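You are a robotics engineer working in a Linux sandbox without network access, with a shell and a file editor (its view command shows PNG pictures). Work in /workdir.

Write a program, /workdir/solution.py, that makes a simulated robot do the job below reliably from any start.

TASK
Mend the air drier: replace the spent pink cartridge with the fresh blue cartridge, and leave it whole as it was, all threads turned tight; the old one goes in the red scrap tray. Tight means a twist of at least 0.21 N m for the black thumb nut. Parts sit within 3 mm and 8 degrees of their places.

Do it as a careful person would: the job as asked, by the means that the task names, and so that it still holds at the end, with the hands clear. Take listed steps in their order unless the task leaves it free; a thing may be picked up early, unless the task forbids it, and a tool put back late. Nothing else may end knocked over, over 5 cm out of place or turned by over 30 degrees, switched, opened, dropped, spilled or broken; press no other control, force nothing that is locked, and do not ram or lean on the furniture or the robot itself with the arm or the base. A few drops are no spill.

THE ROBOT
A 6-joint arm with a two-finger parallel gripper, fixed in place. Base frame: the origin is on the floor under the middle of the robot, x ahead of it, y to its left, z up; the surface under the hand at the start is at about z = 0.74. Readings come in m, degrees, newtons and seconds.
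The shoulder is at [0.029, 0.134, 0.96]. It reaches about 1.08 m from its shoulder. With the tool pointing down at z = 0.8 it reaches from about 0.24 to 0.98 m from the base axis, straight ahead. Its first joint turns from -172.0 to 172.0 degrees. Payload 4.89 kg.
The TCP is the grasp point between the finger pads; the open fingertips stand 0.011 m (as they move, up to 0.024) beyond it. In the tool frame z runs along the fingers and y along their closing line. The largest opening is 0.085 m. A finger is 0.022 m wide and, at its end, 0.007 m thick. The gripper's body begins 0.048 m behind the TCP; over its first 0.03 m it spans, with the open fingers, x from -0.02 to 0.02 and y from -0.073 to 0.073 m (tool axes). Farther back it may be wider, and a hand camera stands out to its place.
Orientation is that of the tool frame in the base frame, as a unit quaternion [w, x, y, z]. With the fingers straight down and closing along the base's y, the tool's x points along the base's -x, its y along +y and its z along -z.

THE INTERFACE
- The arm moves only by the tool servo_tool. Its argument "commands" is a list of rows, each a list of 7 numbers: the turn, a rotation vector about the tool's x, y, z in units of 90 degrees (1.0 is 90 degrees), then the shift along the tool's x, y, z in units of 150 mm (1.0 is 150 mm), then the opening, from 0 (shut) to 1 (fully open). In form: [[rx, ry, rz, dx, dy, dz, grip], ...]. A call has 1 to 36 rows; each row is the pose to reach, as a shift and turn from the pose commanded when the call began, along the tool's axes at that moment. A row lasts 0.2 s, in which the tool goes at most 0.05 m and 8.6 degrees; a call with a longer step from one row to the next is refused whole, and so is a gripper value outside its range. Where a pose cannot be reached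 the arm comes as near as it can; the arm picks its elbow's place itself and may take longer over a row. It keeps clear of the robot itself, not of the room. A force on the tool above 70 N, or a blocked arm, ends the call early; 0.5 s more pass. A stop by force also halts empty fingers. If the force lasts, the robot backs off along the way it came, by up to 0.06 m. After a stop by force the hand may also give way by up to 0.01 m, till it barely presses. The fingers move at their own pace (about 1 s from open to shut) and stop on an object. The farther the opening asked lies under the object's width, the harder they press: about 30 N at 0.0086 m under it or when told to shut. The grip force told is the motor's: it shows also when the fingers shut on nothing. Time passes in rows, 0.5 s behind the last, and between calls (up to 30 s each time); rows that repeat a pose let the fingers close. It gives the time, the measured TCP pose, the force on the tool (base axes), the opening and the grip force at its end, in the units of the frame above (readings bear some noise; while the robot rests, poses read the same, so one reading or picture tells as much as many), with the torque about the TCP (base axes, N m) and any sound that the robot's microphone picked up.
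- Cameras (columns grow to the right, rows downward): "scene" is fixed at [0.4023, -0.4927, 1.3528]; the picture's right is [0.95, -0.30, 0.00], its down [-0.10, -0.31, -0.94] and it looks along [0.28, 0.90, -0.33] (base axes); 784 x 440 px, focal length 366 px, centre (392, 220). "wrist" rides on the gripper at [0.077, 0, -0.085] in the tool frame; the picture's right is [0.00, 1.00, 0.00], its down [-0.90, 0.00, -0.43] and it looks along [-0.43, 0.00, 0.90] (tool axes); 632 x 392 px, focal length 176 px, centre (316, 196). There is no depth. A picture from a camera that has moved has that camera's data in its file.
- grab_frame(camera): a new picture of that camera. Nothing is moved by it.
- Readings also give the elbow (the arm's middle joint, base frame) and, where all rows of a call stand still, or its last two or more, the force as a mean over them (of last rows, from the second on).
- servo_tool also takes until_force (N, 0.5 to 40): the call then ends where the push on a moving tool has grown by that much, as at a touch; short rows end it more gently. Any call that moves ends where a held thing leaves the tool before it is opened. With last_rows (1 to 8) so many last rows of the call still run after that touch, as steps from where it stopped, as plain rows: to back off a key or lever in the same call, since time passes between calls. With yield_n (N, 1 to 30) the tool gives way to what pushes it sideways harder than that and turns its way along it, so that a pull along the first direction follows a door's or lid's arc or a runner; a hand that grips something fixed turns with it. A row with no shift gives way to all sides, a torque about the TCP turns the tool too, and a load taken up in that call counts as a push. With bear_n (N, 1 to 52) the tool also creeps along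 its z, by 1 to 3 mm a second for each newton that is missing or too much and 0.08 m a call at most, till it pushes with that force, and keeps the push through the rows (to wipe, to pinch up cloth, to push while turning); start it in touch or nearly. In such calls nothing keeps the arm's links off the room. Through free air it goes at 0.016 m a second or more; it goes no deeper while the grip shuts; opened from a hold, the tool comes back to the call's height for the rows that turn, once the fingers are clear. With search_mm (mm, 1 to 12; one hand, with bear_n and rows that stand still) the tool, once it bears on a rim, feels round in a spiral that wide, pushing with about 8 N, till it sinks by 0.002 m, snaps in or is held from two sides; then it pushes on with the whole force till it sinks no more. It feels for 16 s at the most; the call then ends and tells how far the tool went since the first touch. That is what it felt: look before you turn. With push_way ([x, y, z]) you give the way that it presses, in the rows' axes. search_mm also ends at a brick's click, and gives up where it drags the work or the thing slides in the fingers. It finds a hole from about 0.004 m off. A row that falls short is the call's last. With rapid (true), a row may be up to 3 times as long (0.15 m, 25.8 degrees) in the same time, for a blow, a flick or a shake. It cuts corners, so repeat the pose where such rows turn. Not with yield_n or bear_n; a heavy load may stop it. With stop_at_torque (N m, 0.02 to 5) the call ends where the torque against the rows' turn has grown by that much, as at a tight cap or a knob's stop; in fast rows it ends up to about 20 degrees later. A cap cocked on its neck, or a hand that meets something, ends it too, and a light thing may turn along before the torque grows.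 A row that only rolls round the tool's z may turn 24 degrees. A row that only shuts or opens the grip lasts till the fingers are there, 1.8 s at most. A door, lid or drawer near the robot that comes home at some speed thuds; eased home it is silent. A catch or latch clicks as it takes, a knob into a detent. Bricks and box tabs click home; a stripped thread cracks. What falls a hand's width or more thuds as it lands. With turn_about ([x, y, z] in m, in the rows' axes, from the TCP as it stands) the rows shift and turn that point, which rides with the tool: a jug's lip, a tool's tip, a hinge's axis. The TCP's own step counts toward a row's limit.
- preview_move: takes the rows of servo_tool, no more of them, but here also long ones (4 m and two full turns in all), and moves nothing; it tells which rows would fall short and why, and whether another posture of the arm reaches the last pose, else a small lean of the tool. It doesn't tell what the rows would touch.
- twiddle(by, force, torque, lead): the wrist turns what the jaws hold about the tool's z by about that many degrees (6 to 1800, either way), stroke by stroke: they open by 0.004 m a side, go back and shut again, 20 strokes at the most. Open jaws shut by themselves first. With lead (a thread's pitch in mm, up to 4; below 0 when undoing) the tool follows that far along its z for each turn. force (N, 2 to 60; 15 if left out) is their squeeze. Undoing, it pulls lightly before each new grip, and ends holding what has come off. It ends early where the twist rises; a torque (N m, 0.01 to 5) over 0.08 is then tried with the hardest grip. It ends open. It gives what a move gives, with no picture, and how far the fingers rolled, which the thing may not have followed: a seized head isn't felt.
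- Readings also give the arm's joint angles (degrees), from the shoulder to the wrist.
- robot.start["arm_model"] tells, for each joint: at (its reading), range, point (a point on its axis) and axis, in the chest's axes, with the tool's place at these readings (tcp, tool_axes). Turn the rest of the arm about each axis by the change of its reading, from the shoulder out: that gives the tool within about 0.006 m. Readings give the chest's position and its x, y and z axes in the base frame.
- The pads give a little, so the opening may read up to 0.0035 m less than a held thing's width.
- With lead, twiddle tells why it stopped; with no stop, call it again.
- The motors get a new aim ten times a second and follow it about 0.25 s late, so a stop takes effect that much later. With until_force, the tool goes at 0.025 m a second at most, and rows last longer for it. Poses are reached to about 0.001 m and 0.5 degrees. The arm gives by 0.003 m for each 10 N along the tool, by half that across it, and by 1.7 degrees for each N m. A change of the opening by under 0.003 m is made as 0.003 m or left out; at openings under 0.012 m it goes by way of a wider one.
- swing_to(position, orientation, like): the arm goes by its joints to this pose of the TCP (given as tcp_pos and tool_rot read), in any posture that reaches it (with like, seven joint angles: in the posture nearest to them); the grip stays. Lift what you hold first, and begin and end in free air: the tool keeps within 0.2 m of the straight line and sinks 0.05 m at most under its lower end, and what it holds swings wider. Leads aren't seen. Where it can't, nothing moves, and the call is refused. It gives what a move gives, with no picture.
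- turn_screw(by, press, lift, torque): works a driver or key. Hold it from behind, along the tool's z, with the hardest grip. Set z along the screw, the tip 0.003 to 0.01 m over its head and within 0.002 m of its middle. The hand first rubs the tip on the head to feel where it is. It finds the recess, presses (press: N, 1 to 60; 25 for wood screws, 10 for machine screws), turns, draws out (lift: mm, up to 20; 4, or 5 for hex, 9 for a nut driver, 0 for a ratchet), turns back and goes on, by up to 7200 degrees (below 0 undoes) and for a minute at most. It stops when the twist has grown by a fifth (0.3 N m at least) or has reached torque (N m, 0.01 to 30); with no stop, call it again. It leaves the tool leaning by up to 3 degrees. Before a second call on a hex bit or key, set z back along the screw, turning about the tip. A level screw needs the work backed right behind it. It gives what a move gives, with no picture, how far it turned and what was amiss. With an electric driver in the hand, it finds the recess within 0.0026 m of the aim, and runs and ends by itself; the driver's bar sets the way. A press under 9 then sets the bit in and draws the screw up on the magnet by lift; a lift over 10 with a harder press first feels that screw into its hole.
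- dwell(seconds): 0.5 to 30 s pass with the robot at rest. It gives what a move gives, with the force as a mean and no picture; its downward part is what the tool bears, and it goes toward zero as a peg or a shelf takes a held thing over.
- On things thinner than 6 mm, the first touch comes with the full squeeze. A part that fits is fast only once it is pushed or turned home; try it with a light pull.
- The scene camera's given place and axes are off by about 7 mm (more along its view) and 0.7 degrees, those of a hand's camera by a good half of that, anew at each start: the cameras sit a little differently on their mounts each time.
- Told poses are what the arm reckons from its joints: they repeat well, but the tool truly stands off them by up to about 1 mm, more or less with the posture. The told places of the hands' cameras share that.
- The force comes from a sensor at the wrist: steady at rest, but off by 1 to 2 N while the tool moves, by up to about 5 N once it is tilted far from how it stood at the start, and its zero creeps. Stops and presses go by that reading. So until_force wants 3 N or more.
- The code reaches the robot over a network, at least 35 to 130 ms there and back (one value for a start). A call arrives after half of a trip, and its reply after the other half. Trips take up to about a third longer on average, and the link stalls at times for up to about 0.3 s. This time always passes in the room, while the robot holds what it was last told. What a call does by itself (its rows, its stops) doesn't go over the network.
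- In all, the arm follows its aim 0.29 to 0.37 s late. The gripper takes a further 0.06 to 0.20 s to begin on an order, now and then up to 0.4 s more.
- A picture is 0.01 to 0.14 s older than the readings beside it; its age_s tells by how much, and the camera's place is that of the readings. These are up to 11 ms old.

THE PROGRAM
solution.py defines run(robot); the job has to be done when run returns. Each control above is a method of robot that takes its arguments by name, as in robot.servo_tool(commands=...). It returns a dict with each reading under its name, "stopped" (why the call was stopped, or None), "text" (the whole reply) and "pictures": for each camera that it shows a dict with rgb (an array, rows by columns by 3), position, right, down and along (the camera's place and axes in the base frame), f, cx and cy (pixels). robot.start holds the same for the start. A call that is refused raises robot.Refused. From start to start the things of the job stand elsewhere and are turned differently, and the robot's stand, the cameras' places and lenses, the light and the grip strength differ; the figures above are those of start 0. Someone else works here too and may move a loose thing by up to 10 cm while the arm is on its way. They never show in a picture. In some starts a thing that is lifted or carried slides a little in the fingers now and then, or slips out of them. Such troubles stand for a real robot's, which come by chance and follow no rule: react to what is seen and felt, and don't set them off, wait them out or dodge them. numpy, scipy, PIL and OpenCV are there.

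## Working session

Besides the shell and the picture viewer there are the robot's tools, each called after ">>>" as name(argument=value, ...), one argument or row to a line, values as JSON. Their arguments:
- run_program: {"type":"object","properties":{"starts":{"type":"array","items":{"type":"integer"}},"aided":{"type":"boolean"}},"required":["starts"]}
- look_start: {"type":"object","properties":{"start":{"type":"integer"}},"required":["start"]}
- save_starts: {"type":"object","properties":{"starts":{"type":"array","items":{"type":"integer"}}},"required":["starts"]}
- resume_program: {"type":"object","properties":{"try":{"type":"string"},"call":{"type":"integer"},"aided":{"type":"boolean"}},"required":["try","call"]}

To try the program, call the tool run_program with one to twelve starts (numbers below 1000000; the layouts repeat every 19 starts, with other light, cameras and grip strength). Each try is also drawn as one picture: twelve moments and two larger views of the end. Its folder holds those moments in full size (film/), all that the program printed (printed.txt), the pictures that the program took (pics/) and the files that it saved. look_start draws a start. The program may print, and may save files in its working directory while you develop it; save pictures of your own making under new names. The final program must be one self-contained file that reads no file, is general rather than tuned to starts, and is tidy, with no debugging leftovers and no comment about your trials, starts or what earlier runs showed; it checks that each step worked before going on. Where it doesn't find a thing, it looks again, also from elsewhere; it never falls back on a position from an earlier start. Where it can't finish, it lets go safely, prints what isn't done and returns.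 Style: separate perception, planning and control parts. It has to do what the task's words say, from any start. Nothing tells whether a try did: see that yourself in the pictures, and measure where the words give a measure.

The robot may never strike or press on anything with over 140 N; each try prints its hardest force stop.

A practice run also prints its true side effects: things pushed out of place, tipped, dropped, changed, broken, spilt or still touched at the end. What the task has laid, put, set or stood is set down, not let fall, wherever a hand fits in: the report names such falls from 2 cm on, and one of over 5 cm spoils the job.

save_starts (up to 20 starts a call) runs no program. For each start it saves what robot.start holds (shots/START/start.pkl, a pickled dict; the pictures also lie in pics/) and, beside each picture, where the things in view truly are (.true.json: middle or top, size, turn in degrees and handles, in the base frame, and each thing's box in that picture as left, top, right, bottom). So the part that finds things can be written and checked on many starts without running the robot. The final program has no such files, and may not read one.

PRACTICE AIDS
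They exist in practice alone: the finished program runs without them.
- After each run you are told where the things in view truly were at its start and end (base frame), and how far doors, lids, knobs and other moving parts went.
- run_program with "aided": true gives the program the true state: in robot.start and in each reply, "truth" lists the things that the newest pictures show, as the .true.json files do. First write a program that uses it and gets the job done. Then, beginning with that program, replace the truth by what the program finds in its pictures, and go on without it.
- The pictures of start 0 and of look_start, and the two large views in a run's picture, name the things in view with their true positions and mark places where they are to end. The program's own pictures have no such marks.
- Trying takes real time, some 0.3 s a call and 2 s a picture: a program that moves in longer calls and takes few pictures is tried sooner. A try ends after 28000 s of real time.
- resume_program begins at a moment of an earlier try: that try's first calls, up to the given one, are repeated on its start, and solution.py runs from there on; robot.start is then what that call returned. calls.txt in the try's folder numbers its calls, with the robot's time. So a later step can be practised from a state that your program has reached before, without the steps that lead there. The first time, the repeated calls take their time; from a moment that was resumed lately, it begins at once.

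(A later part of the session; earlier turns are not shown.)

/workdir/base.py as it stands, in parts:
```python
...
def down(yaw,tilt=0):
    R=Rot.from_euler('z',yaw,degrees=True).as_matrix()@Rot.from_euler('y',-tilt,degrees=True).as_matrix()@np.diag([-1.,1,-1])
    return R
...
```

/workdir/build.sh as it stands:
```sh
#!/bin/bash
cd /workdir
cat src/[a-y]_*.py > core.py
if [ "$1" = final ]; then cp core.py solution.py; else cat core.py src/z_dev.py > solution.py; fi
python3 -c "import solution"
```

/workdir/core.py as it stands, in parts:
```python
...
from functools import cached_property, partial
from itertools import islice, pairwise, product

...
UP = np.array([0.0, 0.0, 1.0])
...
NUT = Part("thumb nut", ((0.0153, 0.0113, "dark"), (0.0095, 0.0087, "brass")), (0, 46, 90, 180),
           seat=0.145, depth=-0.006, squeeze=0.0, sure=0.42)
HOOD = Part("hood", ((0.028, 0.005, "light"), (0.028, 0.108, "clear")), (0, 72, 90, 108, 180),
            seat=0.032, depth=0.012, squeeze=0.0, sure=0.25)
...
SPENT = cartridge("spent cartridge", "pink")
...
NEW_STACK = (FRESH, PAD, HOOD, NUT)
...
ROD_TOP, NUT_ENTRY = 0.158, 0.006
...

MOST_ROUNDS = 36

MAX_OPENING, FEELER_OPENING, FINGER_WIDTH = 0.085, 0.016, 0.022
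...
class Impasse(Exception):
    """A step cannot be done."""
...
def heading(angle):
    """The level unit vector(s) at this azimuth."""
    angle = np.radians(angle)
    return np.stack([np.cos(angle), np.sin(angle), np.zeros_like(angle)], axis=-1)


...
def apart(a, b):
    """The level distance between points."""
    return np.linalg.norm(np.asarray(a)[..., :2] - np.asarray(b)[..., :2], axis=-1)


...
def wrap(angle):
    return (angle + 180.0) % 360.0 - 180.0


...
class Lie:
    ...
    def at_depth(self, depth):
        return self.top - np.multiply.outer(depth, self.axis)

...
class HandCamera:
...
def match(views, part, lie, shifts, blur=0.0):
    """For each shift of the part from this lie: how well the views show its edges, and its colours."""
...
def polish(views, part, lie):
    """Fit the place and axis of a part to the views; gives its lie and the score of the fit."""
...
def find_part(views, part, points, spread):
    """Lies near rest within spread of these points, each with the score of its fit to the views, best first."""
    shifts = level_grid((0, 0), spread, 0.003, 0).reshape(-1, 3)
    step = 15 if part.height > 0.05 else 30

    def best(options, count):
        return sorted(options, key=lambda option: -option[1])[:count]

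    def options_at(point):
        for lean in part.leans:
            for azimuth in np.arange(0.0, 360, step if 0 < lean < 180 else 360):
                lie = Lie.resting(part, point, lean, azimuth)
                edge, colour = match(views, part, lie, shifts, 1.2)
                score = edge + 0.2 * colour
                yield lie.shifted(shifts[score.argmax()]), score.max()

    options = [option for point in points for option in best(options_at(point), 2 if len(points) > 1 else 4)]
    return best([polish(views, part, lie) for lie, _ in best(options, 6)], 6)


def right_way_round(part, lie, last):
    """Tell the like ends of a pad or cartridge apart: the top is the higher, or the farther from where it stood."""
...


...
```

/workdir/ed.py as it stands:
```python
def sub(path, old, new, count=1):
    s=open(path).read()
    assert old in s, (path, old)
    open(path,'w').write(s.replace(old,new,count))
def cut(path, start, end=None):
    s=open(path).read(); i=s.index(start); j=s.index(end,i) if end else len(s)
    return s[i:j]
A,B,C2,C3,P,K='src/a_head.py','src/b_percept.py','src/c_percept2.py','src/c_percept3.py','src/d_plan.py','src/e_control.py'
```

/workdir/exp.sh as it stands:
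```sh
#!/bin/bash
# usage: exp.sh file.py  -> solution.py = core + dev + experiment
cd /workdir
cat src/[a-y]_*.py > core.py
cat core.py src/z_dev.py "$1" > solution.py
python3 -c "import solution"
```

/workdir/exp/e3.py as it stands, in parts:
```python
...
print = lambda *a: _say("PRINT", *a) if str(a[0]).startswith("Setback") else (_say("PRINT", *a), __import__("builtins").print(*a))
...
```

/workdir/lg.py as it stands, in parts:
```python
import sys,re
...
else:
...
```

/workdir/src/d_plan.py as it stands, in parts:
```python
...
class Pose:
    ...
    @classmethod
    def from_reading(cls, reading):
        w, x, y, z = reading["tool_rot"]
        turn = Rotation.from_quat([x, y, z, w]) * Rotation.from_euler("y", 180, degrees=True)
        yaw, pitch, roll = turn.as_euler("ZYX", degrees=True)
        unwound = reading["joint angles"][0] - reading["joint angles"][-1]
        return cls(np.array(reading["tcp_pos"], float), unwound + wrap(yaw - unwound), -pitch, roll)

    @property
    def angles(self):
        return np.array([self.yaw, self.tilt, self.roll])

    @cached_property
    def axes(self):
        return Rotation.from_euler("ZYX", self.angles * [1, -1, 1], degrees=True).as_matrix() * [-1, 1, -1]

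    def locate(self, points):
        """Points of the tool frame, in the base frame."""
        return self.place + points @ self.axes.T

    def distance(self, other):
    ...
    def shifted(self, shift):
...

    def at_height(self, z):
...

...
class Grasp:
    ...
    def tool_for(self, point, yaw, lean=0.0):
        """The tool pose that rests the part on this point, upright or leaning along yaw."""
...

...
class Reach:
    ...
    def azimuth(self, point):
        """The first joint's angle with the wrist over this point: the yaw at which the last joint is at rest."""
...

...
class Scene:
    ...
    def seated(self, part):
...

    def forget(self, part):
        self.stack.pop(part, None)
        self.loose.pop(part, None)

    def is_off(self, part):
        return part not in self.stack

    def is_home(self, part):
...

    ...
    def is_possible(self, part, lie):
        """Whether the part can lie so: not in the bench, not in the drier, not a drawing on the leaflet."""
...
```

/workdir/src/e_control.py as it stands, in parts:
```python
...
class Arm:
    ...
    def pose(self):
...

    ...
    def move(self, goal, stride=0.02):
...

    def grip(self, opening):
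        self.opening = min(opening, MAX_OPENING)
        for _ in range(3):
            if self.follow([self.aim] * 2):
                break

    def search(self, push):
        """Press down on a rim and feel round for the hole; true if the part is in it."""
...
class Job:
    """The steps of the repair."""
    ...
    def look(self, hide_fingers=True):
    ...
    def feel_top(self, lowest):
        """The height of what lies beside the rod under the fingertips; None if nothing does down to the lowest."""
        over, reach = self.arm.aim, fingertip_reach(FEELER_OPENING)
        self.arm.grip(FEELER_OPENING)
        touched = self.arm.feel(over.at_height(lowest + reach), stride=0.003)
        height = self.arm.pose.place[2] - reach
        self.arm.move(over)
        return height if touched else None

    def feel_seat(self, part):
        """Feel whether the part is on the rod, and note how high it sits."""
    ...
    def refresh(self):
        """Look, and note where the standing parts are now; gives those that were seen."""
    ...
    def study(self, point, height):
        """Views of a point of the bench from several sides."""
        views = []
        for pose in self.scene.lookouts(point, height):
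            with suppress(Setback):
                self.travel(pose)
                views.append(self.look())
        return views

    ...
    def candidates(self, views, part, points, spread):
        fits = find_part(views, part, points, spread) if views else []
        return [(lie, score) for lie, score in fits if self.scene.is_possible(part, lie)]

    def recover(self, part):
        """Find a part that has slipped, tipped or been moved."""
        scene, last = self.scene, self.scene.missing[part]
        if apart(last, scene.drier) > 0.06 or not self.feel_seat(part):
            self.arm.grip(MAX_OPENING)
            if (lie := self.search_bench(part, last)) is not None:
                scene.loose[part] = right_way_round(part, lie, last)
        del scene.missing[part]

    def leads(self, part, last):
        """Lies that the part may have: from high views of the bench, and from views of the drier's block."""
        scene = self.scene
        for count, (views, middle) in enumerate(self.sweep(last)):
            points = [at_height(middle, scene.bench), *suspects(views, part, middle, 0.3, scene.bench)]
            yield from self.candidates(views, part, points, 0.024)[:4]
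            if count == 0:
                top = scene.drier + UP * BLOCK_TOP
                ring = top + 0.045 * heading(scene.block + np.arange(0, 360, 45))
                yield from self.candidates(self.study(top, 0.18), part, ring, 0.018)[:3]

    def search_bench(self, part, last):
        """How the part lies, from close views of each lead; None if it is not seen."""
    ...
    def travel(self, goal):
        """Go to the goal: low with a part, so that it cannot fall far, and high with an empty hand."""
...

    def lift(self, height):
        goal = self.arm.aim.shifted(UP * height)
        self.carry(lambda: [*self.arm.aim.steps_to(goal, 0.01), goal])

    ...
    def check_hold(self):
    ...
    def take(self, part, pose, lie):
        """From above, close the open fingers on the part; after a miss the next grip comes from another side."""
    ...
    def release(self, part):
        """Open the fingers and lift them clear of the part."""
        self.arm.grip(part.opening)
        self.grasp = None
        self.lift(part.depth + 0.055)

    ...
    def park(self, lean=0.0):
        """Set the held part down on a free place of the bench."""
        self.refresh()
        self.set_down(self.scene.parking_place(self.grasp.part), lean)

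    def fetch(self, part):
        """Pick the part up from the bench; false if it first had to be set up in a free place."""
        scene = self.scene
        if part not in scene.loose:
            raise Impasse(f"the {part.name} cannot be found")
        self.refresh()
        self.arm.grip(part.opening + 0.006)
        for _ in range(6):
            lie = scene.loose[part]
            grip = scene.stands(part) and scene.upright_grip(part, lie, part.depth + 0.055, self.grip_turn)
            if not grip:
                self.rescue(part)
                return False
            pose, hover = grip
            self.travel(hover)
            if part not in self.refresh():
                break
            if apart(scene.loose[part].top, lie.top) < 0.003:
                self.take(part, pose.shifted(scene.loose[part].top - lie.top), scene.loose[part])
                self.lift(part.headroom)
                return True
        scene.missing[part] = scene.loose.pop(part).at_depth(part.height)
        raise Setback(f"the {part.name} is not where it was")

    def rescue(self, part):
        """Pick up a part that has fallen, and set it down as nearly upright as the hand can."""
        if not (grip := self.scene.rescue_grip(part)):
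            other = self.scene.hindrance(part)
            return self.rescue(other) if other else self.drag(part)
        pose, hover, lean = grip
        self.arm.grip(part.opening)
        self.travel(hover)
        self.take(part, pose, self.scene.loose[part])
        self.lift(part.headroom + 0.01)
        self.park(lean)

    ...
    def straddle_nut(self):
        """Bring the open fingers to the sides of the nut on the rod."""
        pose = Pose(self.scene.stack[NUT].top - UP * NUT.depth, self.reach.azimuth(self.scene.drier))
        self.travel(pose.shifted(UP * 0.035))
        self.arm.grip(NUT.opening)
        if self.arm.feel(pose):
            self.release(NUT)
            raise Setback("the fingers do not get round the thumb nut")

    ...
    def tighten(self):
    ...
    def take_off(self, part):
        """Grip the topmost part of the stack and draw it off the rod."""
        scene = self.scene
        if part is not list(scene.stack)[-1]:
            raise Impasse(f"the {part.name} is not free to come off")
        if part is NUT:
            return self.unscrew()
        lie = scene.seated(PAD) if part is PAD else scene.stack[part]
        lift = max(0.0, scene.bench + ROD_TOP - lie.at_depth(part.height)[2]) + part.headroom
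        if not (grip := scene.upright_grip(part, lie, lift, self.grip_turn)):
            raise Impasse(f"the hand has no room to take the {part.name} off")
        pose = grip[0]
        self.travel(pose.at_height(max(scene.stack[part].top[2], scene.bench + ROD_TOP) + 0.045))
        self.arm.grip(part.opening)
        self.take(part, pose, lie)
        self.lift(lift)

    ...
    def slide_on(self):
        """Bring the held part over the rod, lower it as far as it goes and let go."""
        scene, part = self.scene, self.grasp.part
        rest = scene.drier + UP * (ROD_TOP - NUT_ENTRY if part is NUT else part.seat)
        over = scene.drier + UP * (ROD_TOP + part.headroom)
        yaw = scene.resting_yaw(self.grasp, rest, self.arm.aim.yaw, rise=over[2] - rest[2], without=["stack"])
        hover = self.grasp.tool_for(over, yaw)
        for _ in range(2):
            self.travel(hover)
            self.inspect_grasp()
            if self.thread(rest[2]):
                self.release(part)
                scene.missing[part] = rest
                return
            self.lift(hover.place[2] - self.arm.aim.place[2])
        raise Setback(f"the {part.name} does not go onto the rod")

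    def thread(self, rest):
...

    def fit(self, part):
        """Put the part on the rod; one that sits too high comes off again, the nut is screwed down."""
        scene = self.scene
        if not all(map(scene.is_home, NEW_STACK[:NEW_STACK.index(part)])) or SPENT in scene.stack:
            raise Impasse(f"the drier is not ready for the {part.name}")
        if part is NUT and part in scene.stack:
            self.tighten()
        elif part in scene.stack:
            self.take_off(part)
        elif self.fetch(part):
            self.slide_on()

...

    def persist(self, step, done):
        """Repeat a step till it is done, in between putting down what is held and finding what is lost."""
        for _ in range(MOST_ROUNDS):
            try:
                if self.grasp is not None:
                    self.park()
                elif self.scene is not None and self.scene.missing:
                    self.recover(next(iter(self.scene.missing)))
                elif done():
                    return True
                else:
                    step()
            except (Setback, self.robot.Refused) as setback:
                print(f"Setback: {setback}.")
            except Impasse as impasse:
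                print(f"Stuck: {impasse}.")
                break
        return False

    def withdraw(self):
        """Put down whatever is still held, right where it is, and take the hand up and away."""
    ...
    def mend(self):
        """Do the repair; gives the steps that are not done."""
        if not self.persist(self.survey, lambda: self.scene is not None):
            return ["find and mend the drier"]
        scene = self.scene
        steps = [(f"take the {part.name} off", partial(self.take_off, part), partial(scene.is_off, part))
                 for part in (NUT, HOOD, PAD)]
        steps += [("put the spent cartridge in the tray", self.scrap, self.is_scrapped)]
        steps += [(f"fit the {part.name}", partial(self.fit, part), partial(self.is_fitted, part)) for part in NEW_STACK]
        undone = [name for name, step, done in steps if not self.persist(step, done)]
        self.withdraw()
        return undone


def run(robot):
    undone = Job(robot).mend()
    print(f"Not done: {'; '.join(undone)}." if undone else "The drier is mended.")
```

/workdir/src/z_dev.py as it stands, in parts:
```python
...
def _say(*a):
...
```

View /workdir/pics/a.png

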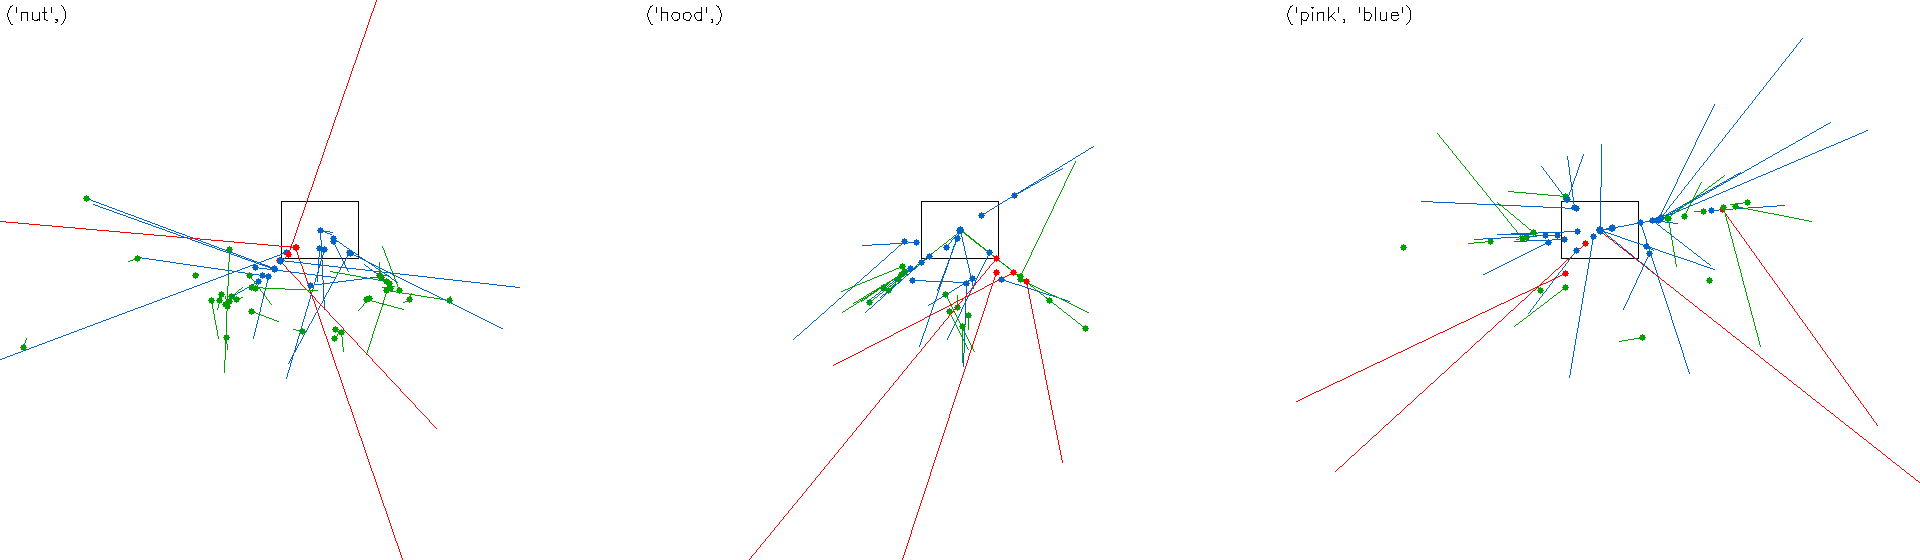

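```bash
cd /workdir && cat > t19.py <<'E'
import sys,glob,re,ast,numpy as np
SH={"thumb nut":"nut","hood":"hood","felt pad":"pad","spent cartridge":"pink","fresh cartridge":"blue"}
rows=[]
pat=re.compile(r'(\d+) t=\S+ (\S+) \[(.*?)\] \[(.*?)\]')
for d in sorted(sum((glob.glob('runs/'+p) for p in ('016_*','018_*','022_*','023_*')),[])):
    L=open(d+'/dev.txt').read().split('\n'); dr=np.array(re.search(r'drier \[(.*?)\]','\n'.join(L[-3:]))[1].split(),float)
    cur=None; last={}; hist=[]
    for l in L:
        m=pat.match(l)
        if m: hist.append((np.array(m[3].split(','),float),np.array(m[4].split(),float)))
        if l.startswith('      T'):
            for nm,c,tl in ast.literal_eval(l[8:]): last[nm]=(np.array(c)-dr,tl)
        elif l.startswith('DROP'):
            m=re.match(r'DROP (.*?) \[(.*?)\]',l); cur=(SH[m[1]],np.array(m[2].split(),float),hist[-2],hist[-1])
        elif l.startswith('FOUND') and cur:
            c,tl=last[cur[0]]; p=cur[1]
            if cur[0]!='pad' and np.hypot(*p[:2])>0.045:
                dv=cur[3][0]-cur[2][0]
                rows.append((cur[0].replace('pink','cart').replace('blue','cart'),round(abs(cur[3][1][0]-cur[2][1][0])),round(np.hypot(*p[:2])*1000),round(p[2]*1000),round(np.hypot(*(c-p)[:2])*1000) if c[2]>-.1 else 'FLOOR', round(wrap(np.degrees(np.arctan2(dv[1],dv[0]))-cur[3][1][0])) if (wrap:=lambda a:(a+90)%180-90) else 0))
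            cur=None
for nm in ('hood','cart','nut'):
    print(nm,'(dyaw r h rolled travel-vs-yaw)'); print('; '.join(' '.join(map(str,r[1:])) for r in sorted([r for r in rows if r[0]==nm],key=lambda r:r[1])))
E
python3 t19.py
```

```text
hood (dyaw r h rolled travel-vs-yaw)
0 109 88 183 29; 0 228 26 228 -12; 0 110 54 16 -27; 0 99 65 75 -68; 0 57 195 92 -77; 0 53 195 138 33; 0 162 18 163 0; 0 136 47 8 -71; 0 105 65 100 -82; 0 95 65 91 -29; 0 117 50 61 21; 0 134 47 15 -67; 0 72 174 106 -76; 0 81 146 211 74; 0 78 170 118 -17; 0 138 65 51 33; 0 100 70 85 -72; 0 98 105 FLOOR 35; 0 123 35 19 -14; 0 72 184 74 -1; 0 79 170 FLOOR 39; 0 112 65 107 55; 0 92 137 79 -75; 0 120 60 FLOOR 35; 0 66 185 FLOOR 32; 0 89 150 80 -81; 0 97 90 95 -74; 0 99 105 77 -74; 0 65 189 77 69; 28 165 15 166 22; 30 114 65 17 71; 40 92 110 102 70
cart (dyaw r h rolled travel-vs-yaw)
0 178 85 FLOOR 76; 0 214 66 24 82; 0 71 105 12 59; 0 76 117 103 68; 0 59 186 227 -87; 0 85 118 86 83; 0 79 103 89 59; 0 79 116 100 61; 0 122 35 5 26; 0 90 96 129 86; 0 112 58 193 74; 0 166 46 33 58; 0 63 164 69 27; 0 85 118 283 80; 0 69 80 81 23; 0 45 195 222 27; 0 122 66 54 87; 0 96 73 93 -64; 0 76 163 105 77; 0 151 86 13 82; 0 76 163 36 76; 0 53 190 72 68; 0 161 120 105 83; 0 173 36 2 53; 0 197 66 111 84; 0 282 37 3 11; 0 180 65 206 87; 0 82 140 328 89; 0 45 195 112 -73; 0 105 73 15 74; 0 88 95 328 83; 0 79 105 FLOOR -67; 0 49 191 73 26; 0 158 35 31 57; 0 85 118 182 82; 0 99 80 70 84; 0 61 167 65 68; 0 98 81 102 82; 0 65 102 60 27; 0 95 66 67 70
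nut (dyaw r h rolled travel-vs-yaw)
0 156 21 16 14; 0 150 20 26 -16; 0 158 20 20 -42; 0 71 165 17 -38; 0 107 103 114 -47; 0 99 116 91 -32; 0 204 21 17 -24; 0 125 69 107 67; 0 161 21 9 34; 0 121 86 81 72; 0 53 176 181 77; 0 130 61 7 63; 0 105 99 179 -38; 0 263 51 15 56; 0 171 21 15 -40; 0 107 126 13 68; 0 85 161 287 -37; 0 336 53 1 -35; 0 147 21 13 34; 0 132 55 176 -67; 0 129 44 91 54; 0 210 51 5 80; 0 72 165 FLOOR -41; 0 171 21 12 -37; 0 114 121 46 -78; 0 169 21 22 -43; 0 176 20 2 79; 0 120 58 51 -43; 0 143 21 69 68; 0 161 21 2 69; 0 54 176 243 71; 0 57 171 459 -40; 0 456 28 14 -82; 0 132 48 12 63; 0 57 170 FLOOR -38; 0 156 20 9 -39; 0 85 160 276 -38; 0 144 21 14 24; 0 72 166 344 -39; 0 127 56 94 -36; 0 111 108 30 68; 0 161 21 9 68; 1 164 22 8 -36; 13 121 35 23 -74; 16 80 161 102 16; 39 185 34 55 12; 39 109 46 19 -18; 54 119 35 55 42; 56 153 34 41 9; 62 124 35 2 29; 93 189 37 3 53
```

```bash
cd /workdir && python3 lg.py 023_start10 20 42 | grep -v "PIC\|study" | cut -c1-190; python3 lg.py 023_start5 285 345 | grep -v "PIC\|study\|T pad" | cut -c1-150
```

```text
20 t=111.4 _take_off>unscrew>twiddle .7623 -.3945 .917 110.8 -.2 -.4 F .02 .11 .38 w .0476 .1 fingers rolled: -870.0 | strokes: 6
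 T nut .762 -.395 .898 0
21 t=179.3 _take_off>unscrew>twiddle .7623 -.3946 .9193 110.9 -. -.2 F .94 .25 .12 w .0473 .0 fingers rolled: -720.0 | strokes: 5
 T nut .762 -.395 .9 0
22 t=242.5 _take_off>unscrew>twiddle .7624 -.395 .9268 110.4 .1 .3 F .2 .1 -.3 w .0315 32.8 fingers rolled: -720.0 | strokes: 5 | stopped: it has come off its thread and is still held
 T nut .762 -.395 .907 0
23 t=244.8 take_off>unscrew>lift>carry .7622 -.3947 .9469 110.4 .1 .3 F -.2 -.2 .6 w .0364 .0
 T hood .762 -.395 .829 0 nut .747 -.402 .898 46
DROP thumb nut -. . .18
24 t=246.5 take_off>unscrew>lift> .7622 -.3948 .9474 110.4 .1 .3 F -.12 .21 .33 w .0105 .0
25 t=248.3 check_hold>release>grip> .7622 -.3948 .9474 110.4 .1 .3 F -.09 .25 .34 w .0528 .1
26 t=250.3 check_hold>release>lift> .7621 -.3947 .9966 110.4 .1 .3 F .8 -.3 .2 w .0528 .1
SETBACK the thumb nut has left the fingers
PRINT Setback: the thumb nut has left the fingers.
27 t=255.6 recover>feel_seat>travel> .7622 -.3949 .9899 -38.8 .1 . F .16 .0 .33 w .0528 .1
28 t=257.4 recover>feel_seat>feel_top>grip> .7622 -.3949 .9899 -38.8 .1 . F .15 .01 .34 w .0157 .0
29 t=261.9 recover>feel_seat>feel_top>feel> .7625 -.395 .9404 -38.8 . . F .3 -.1 1.7 w .0157 .1 row 19: TOUCH
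 T hood .762 -.395 .828 0
30 t=263.5 recover>feel_seat>feel_top>move> .7627 -.3951 .9893 -38.8 .1 . F .6 .2 .9 w .0157 .0
 T hood .762 -.395 .829 0
FOUND thumb nut rod array .762 -.395 .907 0
31 t=265.6 unscrew>straddle_nut>travel> .7623 -.3945 .9577 -38.8 .1 . F .16 -.32 .22 w .0157 .0
32 t=267.4 take_off>unscrew>straddle_nut>grip> .7623 -.3945 .9577 -38.8 .1 . F -.08 -.35 .39 w .0528 .1
33 t=270.0 take_off>unscrew>straddle_nut>feel> .7624 -.3946 .9224 -38.8 .1 . F -.1 -.1 .7 w .0528 .3
 T hood .762 -.395 .828 0 nut .746 -.4 .898 49
34 t=279.4 _take_off>unscrew>twiddle .7582 -.4027 .9355 111.2 -.8 -1. F .5 -.4 .0 w .0161 32.8 fingers rolled: -150.0 | strokes: 2 | stopped: it has come off its thread and is still held
 T seal .762 -.394 .77 0 hood .762 -.394 .829 0 nut .763 -.414 .906 67
35 t=281.2 unscrew>check_hold>release>grip> .7582 -.4027 .9355 111.2 -.8 -1. F .25 -.42 .1 w .0528 .1 heard: thud
 T nut .621 -.838 .756 90
36 t=283.2 check_hold>release>lift> .7582 -.4024 .9854 111.2 -.8 -1. F -.3 .3 .2 w .0528 .1 heard: thud
 T nut -.018 -.511 .113 90
SETBACK the thumb nut has left the fingers
PRINT Setback: the thumb nut has left the fingers.
37 t=288.5 recover>feel_seat>travel> .7624 -.395 .9791 -38.9 .1 . F .31 -.64 .75 w .0528 .0 heard: thud
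 T nut -.77 -.156 .016 90
38 t=290.3 recover>feel_seat>feel_top>grip> .7624 -.395 .9791 -38.8 .1 . F .3 -.67 .78 w .0161 .1
 T nut -.789 -.147 .016 90
39 t=294.9 recover>feel_seat>feel_top>feel> .7621 -.3945 .9252 -38.8 .1 . F .2 .1 .0 w .0161 .1
40 t=296.6 recover>feel_seat>feel_top>move> .7623 -.3946 .9794 -38.8 .1 . F .8 -.3 -.2 w .0161 .1
41 t=298.8 _recover>recover>grip> .7623 -.3946 .9794 -38.8 .1 . F .54 -.2 -.02 w .0847 .2
FOUND hood array.278 .705 .768 90
289 t=917.0 fit>fetch>grip> .3093 .6557 .9572 122.3 .3 . F -.51 -.22 .75 w .0853 .1
290 t=920.9 fetch>rescue>drag>grip> .3093 .6557 .9572 122.3 .3 . F -.45 -.24 .77 w .0155 .0
291 t=925.6 rescue>drag>travel> .2679 .7046 .8514 2.6 40.2 -.3 F 1.61 -.25 1.47 w .0155 .0
292 t=928.3 fetch>rescue>drag>feel> .2677 .7049 .8195 2.6 40.2 -.3 F 1.5 .0 2.8 w .0155 .2 row 9: TOUCH
 T hood .277 .704 .768 90
293 t=929.5 fetch>rescue>drag>move> .2677 .7048 .8194 2.4 40.2 -.3 F 1.8 -.4 3.8 w .0155 .0
294 t=932.4 fetch>rescue>drag>feel> .3074 .7063 .8175 2.4 40.2 -.3 F 1.1 -.6 1.2 w .0155 .0
 T hood .295 .692 .768 90
295 t=934.5 rescue>drag>lift> .3072 .706 .8676 2.4 40.2 -.3 F 1.4 .0 .5 w .0155 .0
296 t=936.7 _recover>recover>grip> .3049 .7044 .8661 3.3 39.9 -.6 F -2.35 -4.8 -.97 w .085 .0
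 T blue .324 .762 .835 1 pad .324 .763 .881 1
 T blue .324 .762 .828 0 pad .367 .823 .744 0
FOUND hood array.294 .692 .766 90
310 t=977.2 fit>fetch>grip> .3397 .6534 .9599 138.5 -.1 -.1 F -.26 -.59 .72 w .0853 .0
311 t=978.8 fit>fetch>rescue>grip> .3397 .6534 .9599 138.5 -.1 -.1 F -.3 -.6 .78 w .0785 .0
312 t=982.0 fetch>rescue>travel> .3193 .6646 .8411 120.9 50. -.1 F -.62 -1.06 .6 w .0785 .0
313 t=986.3 fetch>rescue>take>feel> .3195 .6649 .7703 121. 49.9 -.2 F -.5 -1.2 .5 w .0785 .2
314 t=988.1 fetch>rescue>take>grip> .3195 .6634 .7713 121.6 50.2 -.3 F -.24 -4.16 1.64 w .0626 32.9
 T hood .294 .692 .768 90
315 t=990.0 rescue>take>release>grip> .3198 .6634 .7711 121.8 50.2 -.4 F -.85 -1.9 .53 w .0781 .0
 T hood .29 .689 .768 90
316 t=992.3 take>release>lift> .3199 .6647 .8374 121.1 49.7 -.2 F -.6 -1.1 .1 w .0781 .0
SETBACK the fingers missed the hood
PRINT Setback: the fingers missed the hood.
317 t=993.9 _recover>recover>grip> .3199 .6647 .8374 121.1 49.7 -.2 F -.7 -1.42 .07 w .085 .1
FOUND hood array.291 .69 .769 90
331 t=1031.8 fit>fetch>grip> .333 .6483 .9623 135.2 -. .1 F -.11 -.59 .7 w .085 .0
332 t=1033.4 fit>fetch>rescue>grip> .333 .6483 .9624 135.2 -. .1 F -.08 -.59 .71 w .0781 .1
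333 t=1036.6 fetch>rescue>travel> .3167 .6625 .844 134.4 50.1 -. F -.56 -1.44 .52 w .0781 .1
334 t=1040.9 fetch>rescue>take>feel> .3173 .6628 .7746 134.5 50.1 -.2 F -.6 -1.6 2.2 w .0781 .7
335 t=1043.2 fetch>rescue>take>grip> .3229 .6613 .7782 134.5 50. -1.3 F 7.89 -5.02 6.42 w .0551 34.1
 T hood .293 .693 .768 90
336 t=1045.2 fetch>rescue>lift> .3178 .6636 .8191 134.5 49.7 -.2 F -.5 -1.8 -.7 w .0551 34.0
 T hood .288 .694 .808 90
338 t=1050.0 park>set_down>travel> .1452 .8169 .8748 149.7 -39.9 .1 F 1.83 -.89 .6 w .0551 33.8
 T hood .155 .811 .832 1
339 t=1052.9 park>set_down>lower>feel> .1454 .8179 .8395 149.6 -39.9 -. F 2.0 -.7 2.5 w .0551 34.6 row 11: TOUCH
 T hood .155 .812 .797 1
340 t=1054.4 park>set_down>release>grip> .1454 .8179 .8394 149.6 -39.9 -. F 1.52 -.8 1.76 w .0785 .2
 T hood .155 .811 .797 0
341 t=1056.7 set_down>release>lift> .1452 .8174 .9063 149.6 -39.9 -. F 2.0 -.5 1.3 w .0785 .1
344 t=1058.5 fit>fetch>grip> .1452 .8175 .906 149.2 -39.9 . F 1.78 -.6 1.08 w .0842 .1
345 t=1061.8 fit>fetch>travel> .1535 .8103 .9082 73.8 -.2 .1 F .47 -.37 .8 w .0842 .0
```

```bash
cd /workdir && cat > t20.py <<'E'
import sys,glob,re,ast,numpy as np
SH={"thumb nut":"nut","hood":"hood","felt pad":"pad","spent cartridge":"pink","fresh cartridge":"blue"}
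for d in sorted(sum((glob.glob('runs/'+p) for p in sys.argv[1:]),[])):
    try: L=open(d+'/dev.txt').read().split('\n'); dr=np.array(re.search(r'drier \[(.*?)\]','\n'.join(L[-3:]))[1].split(),float)
    except Exception: continue
    out=[]
    for i,l in enumerate(L):
        m=re.match(r'SETBACK the (.*) has left',l)
        if m:
            nm=SH[m[1]]; end=None
            for k in L[max(0,i-8):i+22]:
                if k.startswith('      T'):
                    for a,c,t in ast.literal_eval(k[8:]):
                        c=np.array(c)-dr
                        if a==nm and not (a=='pad' and np.hypot(*c[:2])<.004 and abs(c[2]-.041)<.003): end=(c,t)
            out.append(f"{nm}->"+(f"r{np.hypot(*end[0][:2])*1000:.0f} z{end[0][2]*1000:.0f} t{end[1]}" if end else '?'))
    if out: print(d[5:],'; '.join(out))
E
python3 t20.py '00[4-9]_*' '01[01345]_*'
```

```text
008_start1 pad->r1 z134 t0
008_start2 pad->?
008_start5 pad->?
011_start1 pad->r1 z134 t0
011_start3 blue->r98 z35 t70
011_start4 pink->r0 z88 t0
013_start15 hood->r202 z56 t0
013_start3 pad->r206 z4 t0; pad->r208 z4 t0
013_start4 pad->r138 z4 t0
014_start1 blue->r109 z66 t0
014_start12 nut->r440 z-731 t0; blue->r125 z41 t0; hood->r122 z27 t90
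014_start14 pad->r1 z134 t0
014_start16 nut->r94 z13 t46; hood->r166 z57 t0
014_start31 hood->r175 z57 t0; pink->r190 z67 t0; blue->r122 z42 t0
014_start5 pad->r164 z4 t0; blue->r274 z42 t0
014_start7 nut->r217 z9 t180; pink->r291 z45 t0; hood->r161 z56 t0
015_start15 nut->r146 z9 t0
015_start16 pink->r292 z46 t0
015_start5 blue->r125 z21 t90; blue->r124 z21 t90
```

```bash
cd /workdir && cat exp/e4.py; python3 - <<'E'
from ed import *
# fingers are opened only where the hand is known to have room
sub(K,'''    def grip(self, opening):
        self.opening = min(opening, MAX_OPENING)
''','''    def grip(self, opening):
        self.opening = min(opening, MAX_OPENING)
''')
sub(K,'''    def lift(self, height):
''','''    def approach(self, goal, opening):
        """Go to the goal with the empty fingers, which open wider only when they are there."""
        if opening < self.arm.opening:
            self.arm.grip(opening)
        self.travel(goal)
        if min(opening, MAX_OPENING) > self.arm.opening:
            self.arm.grip(opening)

    def lift(self, height):
''')
sub(K,'''                self.travel(pose)
                views.append(self.look())''','''                self.approach(pose, MAX_OPENING)
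                views.append(self.look())''')
old=cut(K,"    def recover(self, part):","    def leads(self")
new='''    def recover(self, part):
        """Find a part that has slipped, tipped or been moved."""
        scene, last = self.scene, self.scene.missing[part]
        near = apart(last, scene.drier) < 0.06
        lie = self.search_hood() if near and part is NUT and HOOD in scene.stack else None
        if lie is None and not (near and self.feel_seat(part)):
            lie = self.search_bench(part, last)
        if lie is not None:
            scene.loose[part] = right_way_round(part, lie, last)
        del scene.missing[part]

    def search_hood(self):
        """How the nut lies on the hood beside the rod; None if it does not."""
        top = self.scene.seated(HOOD).top
        points = [top + UP * NUT_ENTRY, *(top + 0.017 * heading(np.arange(0, 360, 60)))]
        for lie, score in find_part(self.study(top, 0.16), NUT, points, 0.009)[:1]:
            if score > NUT.sure and apart(lie.at_depth(NUT.height / 2), top) > 0.008:
                return lie
        return None

'''
sub(K,old,new)
sub(K,"        fits = find_part(views, part, points, spread) if views else []\n        return [(lie, score) for lie, score in fits if self.scene.is_possible(part, lie)]",
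"        return [fit for fit in find_part(views, part, points, spread) if self.scene.is_possible(part, fit[0])]")
sub(C3,"    return best([polish(views, part, lie) for lie, _ in best(options, 6)], 6)","    return best([polish(views, part, lie) for lie, _ in best(options, 6)], 6)")
sub(C3,"    options = [option for point in points for option in","    options = [option for point in points if views for option in")
sub(K,"""        self.refresh()
        self.arm.grip(part.opening + 0.006)
        for _ in range(6):""","""        self.refresh()
        for _ in range(6):""")
sub(K,"""            self.travel(hover)
            if part not in self.refresh():""","""            self.approach(hover, part.opening + 0.006)
            if part not in self.refresh():""")
sub(K,"""        self.arm.grip(part.opening)
        self.travel(hover)
        self.take(part, pose, self.scene.loose[part])""","""        self.approach(hover, part.opening)
        self.take(part, pose, self.scene.loose[part])""")
sub(K,"""        self.arm.grip(FEELER_OPENING)
        self.travel(over)
        self.scene.missing""","""        self.approach(over, FEELER_OPENING)
        self.scene.missing""")
sub(K,"""        self.travel(pose.shifted(UP * 0.035))
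        self.arm.grip(NUT.opening)
""","""        self.approach(pose.shifted(UP * 0.035), NUT.opening)
""")
sub(K,"""        self.travel(pose.at_height(max(scene.stack[part].top[2], scene.bench + ROD_TOP) + 0.045))
        self.arm.grip(part.opening)
""","""        self.approach(pose.at_height(max(scene.stack[part].top[2], scene.bench + ROD_TOP) + 0.045), part.opening)
""")
sub(K,"""                scene.missing[part] = rest
                return
""","""                scene.missing[part] = rest
                if self.feel_seat(part):
                    del scene.missing[part]
                return
""")
sub(K,"""        scene = self.scene
        if part is not list(scene.stack)[-1]:""","""        scene = self.scene
        if part in scene.loose:
            return self.rescue(part)
        if part is not list(scene.stack)[-1]:""")
sub(K,'''        """Pick up a part that has fallen, and set it down as nearly upright as the hand can."""
''','''        """Pick up a part that has fallen, and set it down as nearly upright as the hand can."""
        self.scene.doubt_stack()
''')
sub(P,'''    def is_off(self, part):
        return part not in self.stack
''','''    def doubt_stack(self):
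        """Have the topmost part on the rod felt for again, as after work close to the drier."""
        for part in list(self.stack)[-1:]:
            self.missing[part] = self.drier

    def is_off(self, part):
        """Whether the part is neither on the rod nor on top of the hood."""
        on_hood = part in self.loose and self.loose[part].top[2] > self.bench + NUT.seat - 0.003
        return part not in self.stack and not on_hood
''')
E
./build.sh
```

```text
# ---- experiment: let parts go just over the block, and next to things ----
import random as _random
MOST_ROUNDS = 14
_recover0 = Job.recover
def _recover(self, part):
    _recover0(self, part)
    s = self.scene
    lie = s.loose.get(part) or s.stack.get(part)
    _say("FOUND", part.name, "rod" if part in s.stack else "", lie and (np.round(lie.at_depth(part.height / 2), 3), round(lie.lean)))
Job.recover = _recover
print = lambda *a: _say("PRINT", *a)
def _drop_on_block(j, part):
    s = j.scene
    if part not in s.loose: return
    if not j.persist(lambda: j.fetch(part) and None, lambda: part not in s.loose or s.stands(part)): return
    for _ in range(3):
        try:
            if j.fetch(part): break
        except (Setback, Impasse):
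            j.persist(lambda: None, lambda: True)
    if j.grasp is None: return
    spheres, obs = hand_spheres(2 * part.radius + 0.006, None), s.obstacles()
    low = max([p.radius for p in s.stack] + [0.024]) + part.radius + 0.003
    for k in range(300):
        off = _random.uniform(low, 0.062) * heading(_random.uniform(0, 360))
        if beyond(off, s.block, BLOCK_SIZE) > -0.004: continue
        point = s.drier + off + UP * (BLOCK_TOP + 0.02 + k * 0.0002)
        tool = j.grasp.tool_for(point, s.reach.azimuth(point) + _random.uniform(-160, 160))
        if min(s.gap(tool.shifted(UP * z), spheres, obs) for z in (0, .02, .04, .06)) > 0.001:
            break
    else:
        return j.persist(lambda: None, lambda: True)
    try:
        j.travel(tool.shifted(UP * 0.15)); j.arm.move(tool, 0.01); j.check_hold()
        j.arm.grip(2 * part.radius + 0.006)
        _say("DROP", part.name, np.round(point - s.drier, 3))
        j.grasp = None; s.missing[part] = point
        j.lift(0.15)
    except Setback: pass
    def step():
        if j.fetch(part): pass
    j.persist(step, lambda: part in s.loose and s.stands(part))
def _mend(j):
    j.persist(j.survey, lambda: j.scene is not None)
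    s = j.scene
    _random.seed(int(s.drier[0] * 1e7))
    j.persist(partial(j.take_off, NUT), partial(s.is_off, NUT))
    for _ in range(2): _drop_on_block(j, NUT)
    for p in (HOOD, PAD): j.persist(partial(j.take_off, p), partial(s.is_off, p))
    for p in (PAD, PAD, NUT): _drop_on_block(j, p)
    j.persist(j.scrap, partial(s.in_tray, SPENT))
    for p in (PAD, NUT): _drop_on_block(j, p)
    return []
Job.mend = _mend
```

```bash
cd /workdir && python3 - <<'E'
from ed import *
sub(K,"        self.scene.doubt_stack()\n","")
sub(P,cut(P,"    def doubt_stack(self):","    def is_off("),"")
old=cut(K,"    def fit(self, part):","    def persist(")
new='''    def assemble(self):
        """Put the next part on the rod; one that sits too high comes off again, the nut is screwed down."""
        scene, part = self.scene, self.unfitted()[0]
        if SPENT in scene.stack:
            raise Impasse("the spent cartridge is still on the rod")
        if part is NUT and part in scene.stack:
            self.tighten()
        elif part in scene.stack:
            self.take_off(part)
        elif self.fetch(part):
            self.slide_on()
        elif scene.stack:
            scene.missing[scene.topmost] = scene.drier  # a rescue close by may have dislodged it

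    def unfitted(self):
        """The parts from the first one on that is not known to sit as it should."""
        return list(dropwhile(lambda part: self.scene.is_home(part) and (self.tight or part is not NUT), NEW_STACK))

'''
sub(K,old,new)
sub(K,"if part is not list(scene.stack)[-1]:","if part is not scene.topmost:")
sub(P,"    def forget(self, part):","""    @property
    def topmost(self):
        return list(self.stack)[-1]

    def forget(self, part):""")
sub(A,"from itertools import islice,","from itertools import dropwhile, islice,")
sub(A,"MOST_ROUNDS = 36","MOST_ROUNDS = 60")
old=cut(K,"        steps += [(f\"fit the","def run(robot)")
new='''        undone = [name for name, step, done in steps if not self.persist(step, done)]
        self.persist(self.assemble, lambda: not self.unfitted())
        self.withdraw()
        return undone + [f"fit the {part.name}" for part in self.unfitted()]


'''
sub(K,old,new)
E
cat > exp/e6.py <<'E'


# ---- experiment: let the nut go just over the rod ----
import random as _random
MOST_ROUNDS = 14
_recover0 = Job.recover
def _recover(self, part):
    _recover0(self, part)
    s = self.scene
    lie = s.loose.get(part) or s.stack.get(part)
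    _say("FOUND", part.name, "rod" if part in s.stack else "", lie and (np.round(lie.at_depth(part.height / 2), 3), round(lie.lean)))
Job.recover = _recover
print = lambda *a: _say("PRINT", *a)
def _mend(j):
    j.persist(j.survey, lambda: j.scene is not None)
    s = j.scene
    _random.seed(int(s.drier[0] * 1e7))
    j.persist(partial(j.take_off, NUT), partial(s.is_off, NUT))
    for k in range(5):
        for _ in range(5):
            try:
                if j.fetch(NUT): break
            except Setback: pass
            except Impasse: return []
            j.persist(lambda: None, lambda: True)
        if j.grasp is None: return []
        point = s.drier + UP * (ROD_TOP + _random.uniform(0.003, 0.02)) + _random.choice([0, 0.002, 0.005, 0.009, 0.014]) * heading(_random.uniform(0, 360))
        try:
            j.travel(j.grasp.tool_for(point + UP * 0.02, s.reach.azimuth(point))); j.arm.move(j.grasp.tool_for(point, s.reach.azimuth(point)), 0.01); j.check_hold()
            j.arm.grip(2 * NUT.radius + 0.004)
            _say("DROP", NUT.name, np.round(point - s.drier, 3))
            j.arm.grip(0.01); j.check_hold()
        except Setback: pass
        if not j.persist(partial(j.take_off, NUT), partial(s.is_off, NUT)): return []
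    return []
Job.mend = _mend
E
./exp.sh exp/e6.py
```

```text
(no output)
```

>>> run_program(
  starts=[0,3,5,6,10,13],
  aided=true,
)

```text
start 0: the program ran to its end; ended at 714 s after 195 calls; force stops 0; side effects: none; picture: runs/024_start0/film.png
truly, at the start (base frame, m): red bowl seal middle [0.668, 0.41, 0.77], turned -90.0 degrees; fresh blue cartridge middle [0.562, 0.534, 0.782], turned 79.0 degrees; clear drier hood middle [0.668, 0.41, 0.828], turned -90.0 degrees; black thumb nut middle [0.668, 0.41, 0.895], turned -90.0 degrees; spent pink cartridge middle [0.668, 0.41, 0.828], turned -90.0 degrees; drier scrap top [0.688, 0.12, 0.744], turned -87.0 degrees
truly, at the end (base frame, m): red bowl seal middle [0.668, 0.41, 0.77], turned -90.0 degrees; felt pad middle [0.668, 0.41, 0.781], turned -90.0 degrees; fresh blue cartridge middle [0.562, 0.534, 0.782], turned 79.0 degrees; clear drier hood middle [0.668, 0.41, 0.829], turned -90.0 degrees; black thumb nut middle [0.518, 0.392, 0.75], turned -103.0 degrees; spent pink cartridge middle [0.668, 0.41, 0.828], turned -90.0 degrees; drier scrap top [0.688, 0.12, 0.744], turned -87.0 degrees; red scrap tray middle [0.688, 0.12, 0.755], turned -87.0 degrees; leaflet middle [0.87, 0.489, 0.873], turned -85.0 degrees

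start 3: the program ran to its end; ended at 646 s after 194 calls; force stops 0; side effects: drier nut on the floor; picture: runs/024_start3/film.png
truly, at the start (base frame, m): red bowl seal middle [0.868, -0.288, 0.77], turned -135.0 degrees; fresh blue cartridge middle [0.794, -0.395, 0.782], turned -114.0 degrees; clear drier hood middle [0.868, -0.288, 0.828], turned -135.0 degrees; black thumb nut middle [0.868, -0.288, 0.895], turned -135.0 degrees; spent pink cartridge middle [0.868, -0.288, 0.828], turned -135.0 degrees; drier scrap top [0.677, -0.508, 0.744], turned -132.0 degrees
truly, at the end (base frame, m): red bowl seal middle [0.868, -0.288, 0.77], turned -137.0 degrees; fresh blue cartridge middle [0.794, -0.395, 0.782], turned -114.0 degrees; clear drier hood middle [0.868, -0.288, 0.829], turned -137.0 degrees; spent pink cartridge middle [0.868, -0.288, 0.828], turned -135.0 degrees; drier scrap top [0.677, -0.508, 0.744], turned -132.0 degrees; leaflet middle [1.057, -0.47, 0.873], turned -147.0 degrees; red scrap tray middle [0.677, -0.508, 0.755], turned -132.0 degrees

start 5: the program ran to its end; ended at 673 s after 169 calls; force stops 0; side effects: none; picture: runs/024_start5/film.png
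truly, at the start (base frame, m): red bowl seal middle [0.324, 0.762, 0.77], turned -45.0 degrees; fresh blue cartridge middle [0.109, 0.945, 0.782], turned 123.0 degrees; clear drier hood middle [0.324, 0.762, 0.828], turned -45.0 degrees; black thumb nut middle [0.324, 0.762, 0.895], turned -45.0 degrees; spent pink cartridge middle [0.324, 0.762, 0.828], turned -45.0 degrees; drier scrap top [0.543, 0.571, 0.744], turned -42.0 degrees
truly, at the end (base frame, m): red bowl seal middle [0.324, 0.762, 0.77], turned -45.0 degrees; felt pad middle [0.324, 0.762, 0.781], turned -45.0 degrees; fresh blue cartridge middle [0.109, 0.945, 0.782], turned 123.0 degrees; clear drier hood middle [0.324, 0.762, 0.829], turned -45.0 degrees; black thumb nut middle [0.176, 1.143, 0.75], turned 130.0 degrees; spent pink cartridge middle [0.324, 0.762, 0.828], turned -45.0 degrees; drier scrap top [0.543, 0.571, 0.744], turned -42.0 degrees; leaflet middle [0.436, 0.931, 0.873], turned -57.0 degrees

start 6: the program ran to its end; ended at 983 s after 271 calls; force stops 0; side effects: none; picture: runs/024_start6/film.png
truly, at the start (base frame, m): red bowl seal middle [0.727, -0.218, 0.77], turned -135.0 degrees; fresh blue cartridge middle [0.726, -0.096, 0.782], turned 125.0 degrees; clear drier hood middle [0.727, -0.218, 0.828], turned -135.0 degrees; black thumb nut middle [0.727, -0.218, 0.895], turned -135.0 degrees; spent pink cartridge middle [0.727, -0.218, 0.828], turned -135.0 degrees; drier scrap top [0.536, -0.437, 0.744], turned -132.0 degrees; red scrap tray middle [0.536, -0.437, 0.755], turned -132.0 degrees
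truly, at the end (base frame, m): red bowl seal middle [0.727, -0.218, 0.77], turned -135.0 degrees; felt pad middle [0.727, -0.218, 0.781], turned -135.0 degrees; fresh blue cartridge middle [0.726, -0.096, 0.782], turned 125.0 degrees; felt pad middle [0.727, -0.218, 0.874], turned -135.0 degrees; clear drier hood middle [0.727, -0.218, 0.829], turned -135.0 degrees; black thumb nut middle [0.793, -0.364, 0.75], turned 136.0 degrees; spent pink cartridge middle [0.727, -0.218, 0.828], turned -135.0 degrees; drier scrap top [0.536, -0.437, 0.744], turned -132.0 degrees; leaflet middle [0.972, -0.325, 0.873], turned -128.0 degrees; red scrap tray middle [0.536, -0.437, 0.755], turned -132.0 degrees

start 10: the program ran to its end; ended at 427 s after 91 calls; force stops 0; side effects: none; picture: runs/024_start10/film.png
truly, at the start (base frame, m): red bowl seal middle [0.762, -0.395, 0.77], turned -135.0 degrees; fresh blue cartridge middle [0.912, -0.206, 0.782], turned 22.0 degrees; clear drier hood middle [0.762, -0.395, 0.828], turned -135.0 degrees; black thumb nut middle [0.762, -0.395, 0.895], turned -135.0 degrees; spent pink cartridge middle [0.762, -0.395, 0.828], turned -135.0 degrees; drier scrap top [0.571, -0.614, 0.744], turned -132.0 degrees
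truly, at the end (base frame, m): red bowl seal middle [0.762, -0.395, 0.77], turned -135.0 degrees; fresh blue cartridge middle [0.912, -0.206, 0.782], turned 22.0 degrees; clear drier hood middle [0.762, -0.395, 0.829], turned -135.0 degrees; spent pink cartridge middle [0.762, -0.395, 0.828], turned -135.0 degrees; drier scrap top [0.571, -0.614, 0.744], turned -132.0 degrees; red scrap tray middle [0.571, -0.614, 0.755], turned -132.0 degrees; leaflet middle [1.03, -0.507, 0.873], turned -143.0 degrees

start 13: the program ran to its end; ended at 999 s after 324 calls; force stops 0; side effects: none; picture: runs/024_start13/film.png
truly, at the start (base frame, m): red bowl seal middle [0.762, -0.182, 0.77], turned -135.0 degrees; fresh blue cartridge middle [0.949, 0.05, 0.782], turned 134.0 degrees; clear drier hood middle [0.762, -0.182, 0.828], turned -135.0 degrees; black thumb nut middle [0.762, -0.182, 0.895], turned -135.0 degrees; spent pink cartridge middle [0.762, -0.182, 0.828], turned -135.0 degrees; drier scrap top [0.571, -0.402, 0.744], turned -132.0 degrees; red scrap tray middle [0.571, -0.402, 0.755], turned -132.0 degrees
truly, at the end (base frame, m): red bowl seal middle [0.762, -0.182, 0.77], turned -135.0 degrees; felt pad middle [0.762, -0.182, 0.781], turned -135.0 degrees; fresh blue cartridge middle [0.949, 0.05, 0.782], turned 134.0 degrees; felt pad middle [0.762, -0.182, 0.874], turned -135.0 degrees; clear drier hood middle [0.762, -0.182, 0.829], turned -135.0 degrees; black thumb nut middle [0.914, -0.209, 0.75], turned 44.0 degrees; spent pink cartridge middle [0.762, -0.182, 0.828], turned -135.0 degrees; leaflet middle [1.002, -0.325, 0.873], turned -131.0 degrees; red scrap tray middle [0.57, -0.404, 0.755], turned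 -133.0 degrees
```

```bash
cd /workdir; python3 drops.py '024_*'; tail -4 runs/024_start10/dev.txt | cut -c1-200
```

```text
024_start0
  39 DROP nut r14 h162 nut(r19 z156 t14):e1/12 
  70 DROP nut r2 h168 rod 
  105 DROP nut r0 h169 rod 
  157 DROP nut r0 h164 
  174 DROP nut r5 h168 nut(r22 z157 t46):e1/46
024_start3
  39 DROP nut r14 h176 nut(r187 z10 t180):e1/179 nut(r168 z16 t90):e1/88 
  112 DROP nut r2 h167 nut(r9 z160 t59):e2/58 
  143 DROP nut r9 h171 nut(r570 z-724 t90):NONE
024_start5
  39 DROP nut r0 h169 rod 
  74 DROP nut r2 h167 rod 
  109 DROP nut r14 h171 nut(r408 z10 t180):e1/177
024_start6
  39 DROP nut r0 h170 rod 
  74 DROP nut r14 h163 nut(r381 z13 t46):e1/45 
  156 DROP nut r0 h172 rod 
  191 DROP nut r0 h174 rod 
  226 DROP nut r2 h170 rod nut(r161 z10 t0):e2/2
024_start10
  39 DROP nut r5 h174 nut(r766 z-685 t0):NONE
024_start13
  39 DROP nut r0 h170 rod 
  74 DROP nut r14 h173 nut(r275 z10 t180):e0/178 nut(r174 z16 t90):e1/87 
  148 DROP nut r14 h176 nut(r330 z14 t180):e1/178 nut(r168 z16 t90):e1/89 
  222 DROP nut r14 h175 nut(r196 z10 t180):e1/179 nut(r172 z16 t90):e1/89 
  296 DROP nut r14 h168 nut(r154 z10 t0):e1/13
91 search_bench>leads>sweep>study>look PIC wrist
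FOUND thumb nut  None
PRINT The drier is mended.
drier [ 0.76229172 -0.39479319  0.7411791 ] corr [-2.85632259 -1.85471169 -0.01919302  0.23804866  0.16811162 -0.07606608] cpu 35.510869021
```

```bash
cd /workdir && ./build.sh final && awk 'length>120 {print FILENAME":"FNR": "$0}' src/[a-y]*.py; python3 -m pyflakes solution.py 2>&1 | head; python3 - <<'E'
import ast,re
s=open('solution.py').read(); t=ast.parse(s)
names=set()
for n in ast.walk(t):
    if isinstance(n,(ast.FunctionDef,ast.ClassDef)): names.add(n.name)
    elif isinstance(n,ast.alias): names.add((n.asname or n.name))
    elif isinstance(n,ast.Name) and isinstance(n.ctx,ast.Store): names.add(n.id)
    elif isinstance(n,ast.Attribute) and isinstance(n.ctx,ast.Store): names.add(n.attr)
print([n for n in names if len(re.findall(r'\b'+re.escape(n)+r'\b',s))<2])
for f in ast.walk(t):
    if isinstance(f,ast.FunctionDef):
        st={n.id for n in ast.walk(f) if isinstance(n,ast.Name) and isinstance(n.ctx,ast.Store)}|{a.arg for a in f.args.args}
        ld={n.id for n in ast.walk(f) if isinstance(n,ast.Name) and isinstance(n.ctx,ast.Load)}
        if st-ld-{'_','self','cls'}: print(f.name,st-ld-{'_'})
E
wc -l solution.py; python3 --version
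```

```text
src/d_plan.py:235:             posts += [(foot + along * heading(lean + 90) + depth * heading(lean), 0.012, self.bench + LEAFLET_SLOPE * depth)
src/d_plan.py:236:                       for along in np.linspace(-0.5, 0.5, 22) * LEAFLET_SIZE[1] for depth in np.arange(0.01, 0.15, 0.02)]
src/e_control.py:480:         found = (find_tray(view, middle, 0.4, scene.bench) for views, middle in self.sweep(scene.drier) for view in views)
python3.13: No module named pyflakes
['run']
1596 solution.py
Python 3.13.15
```

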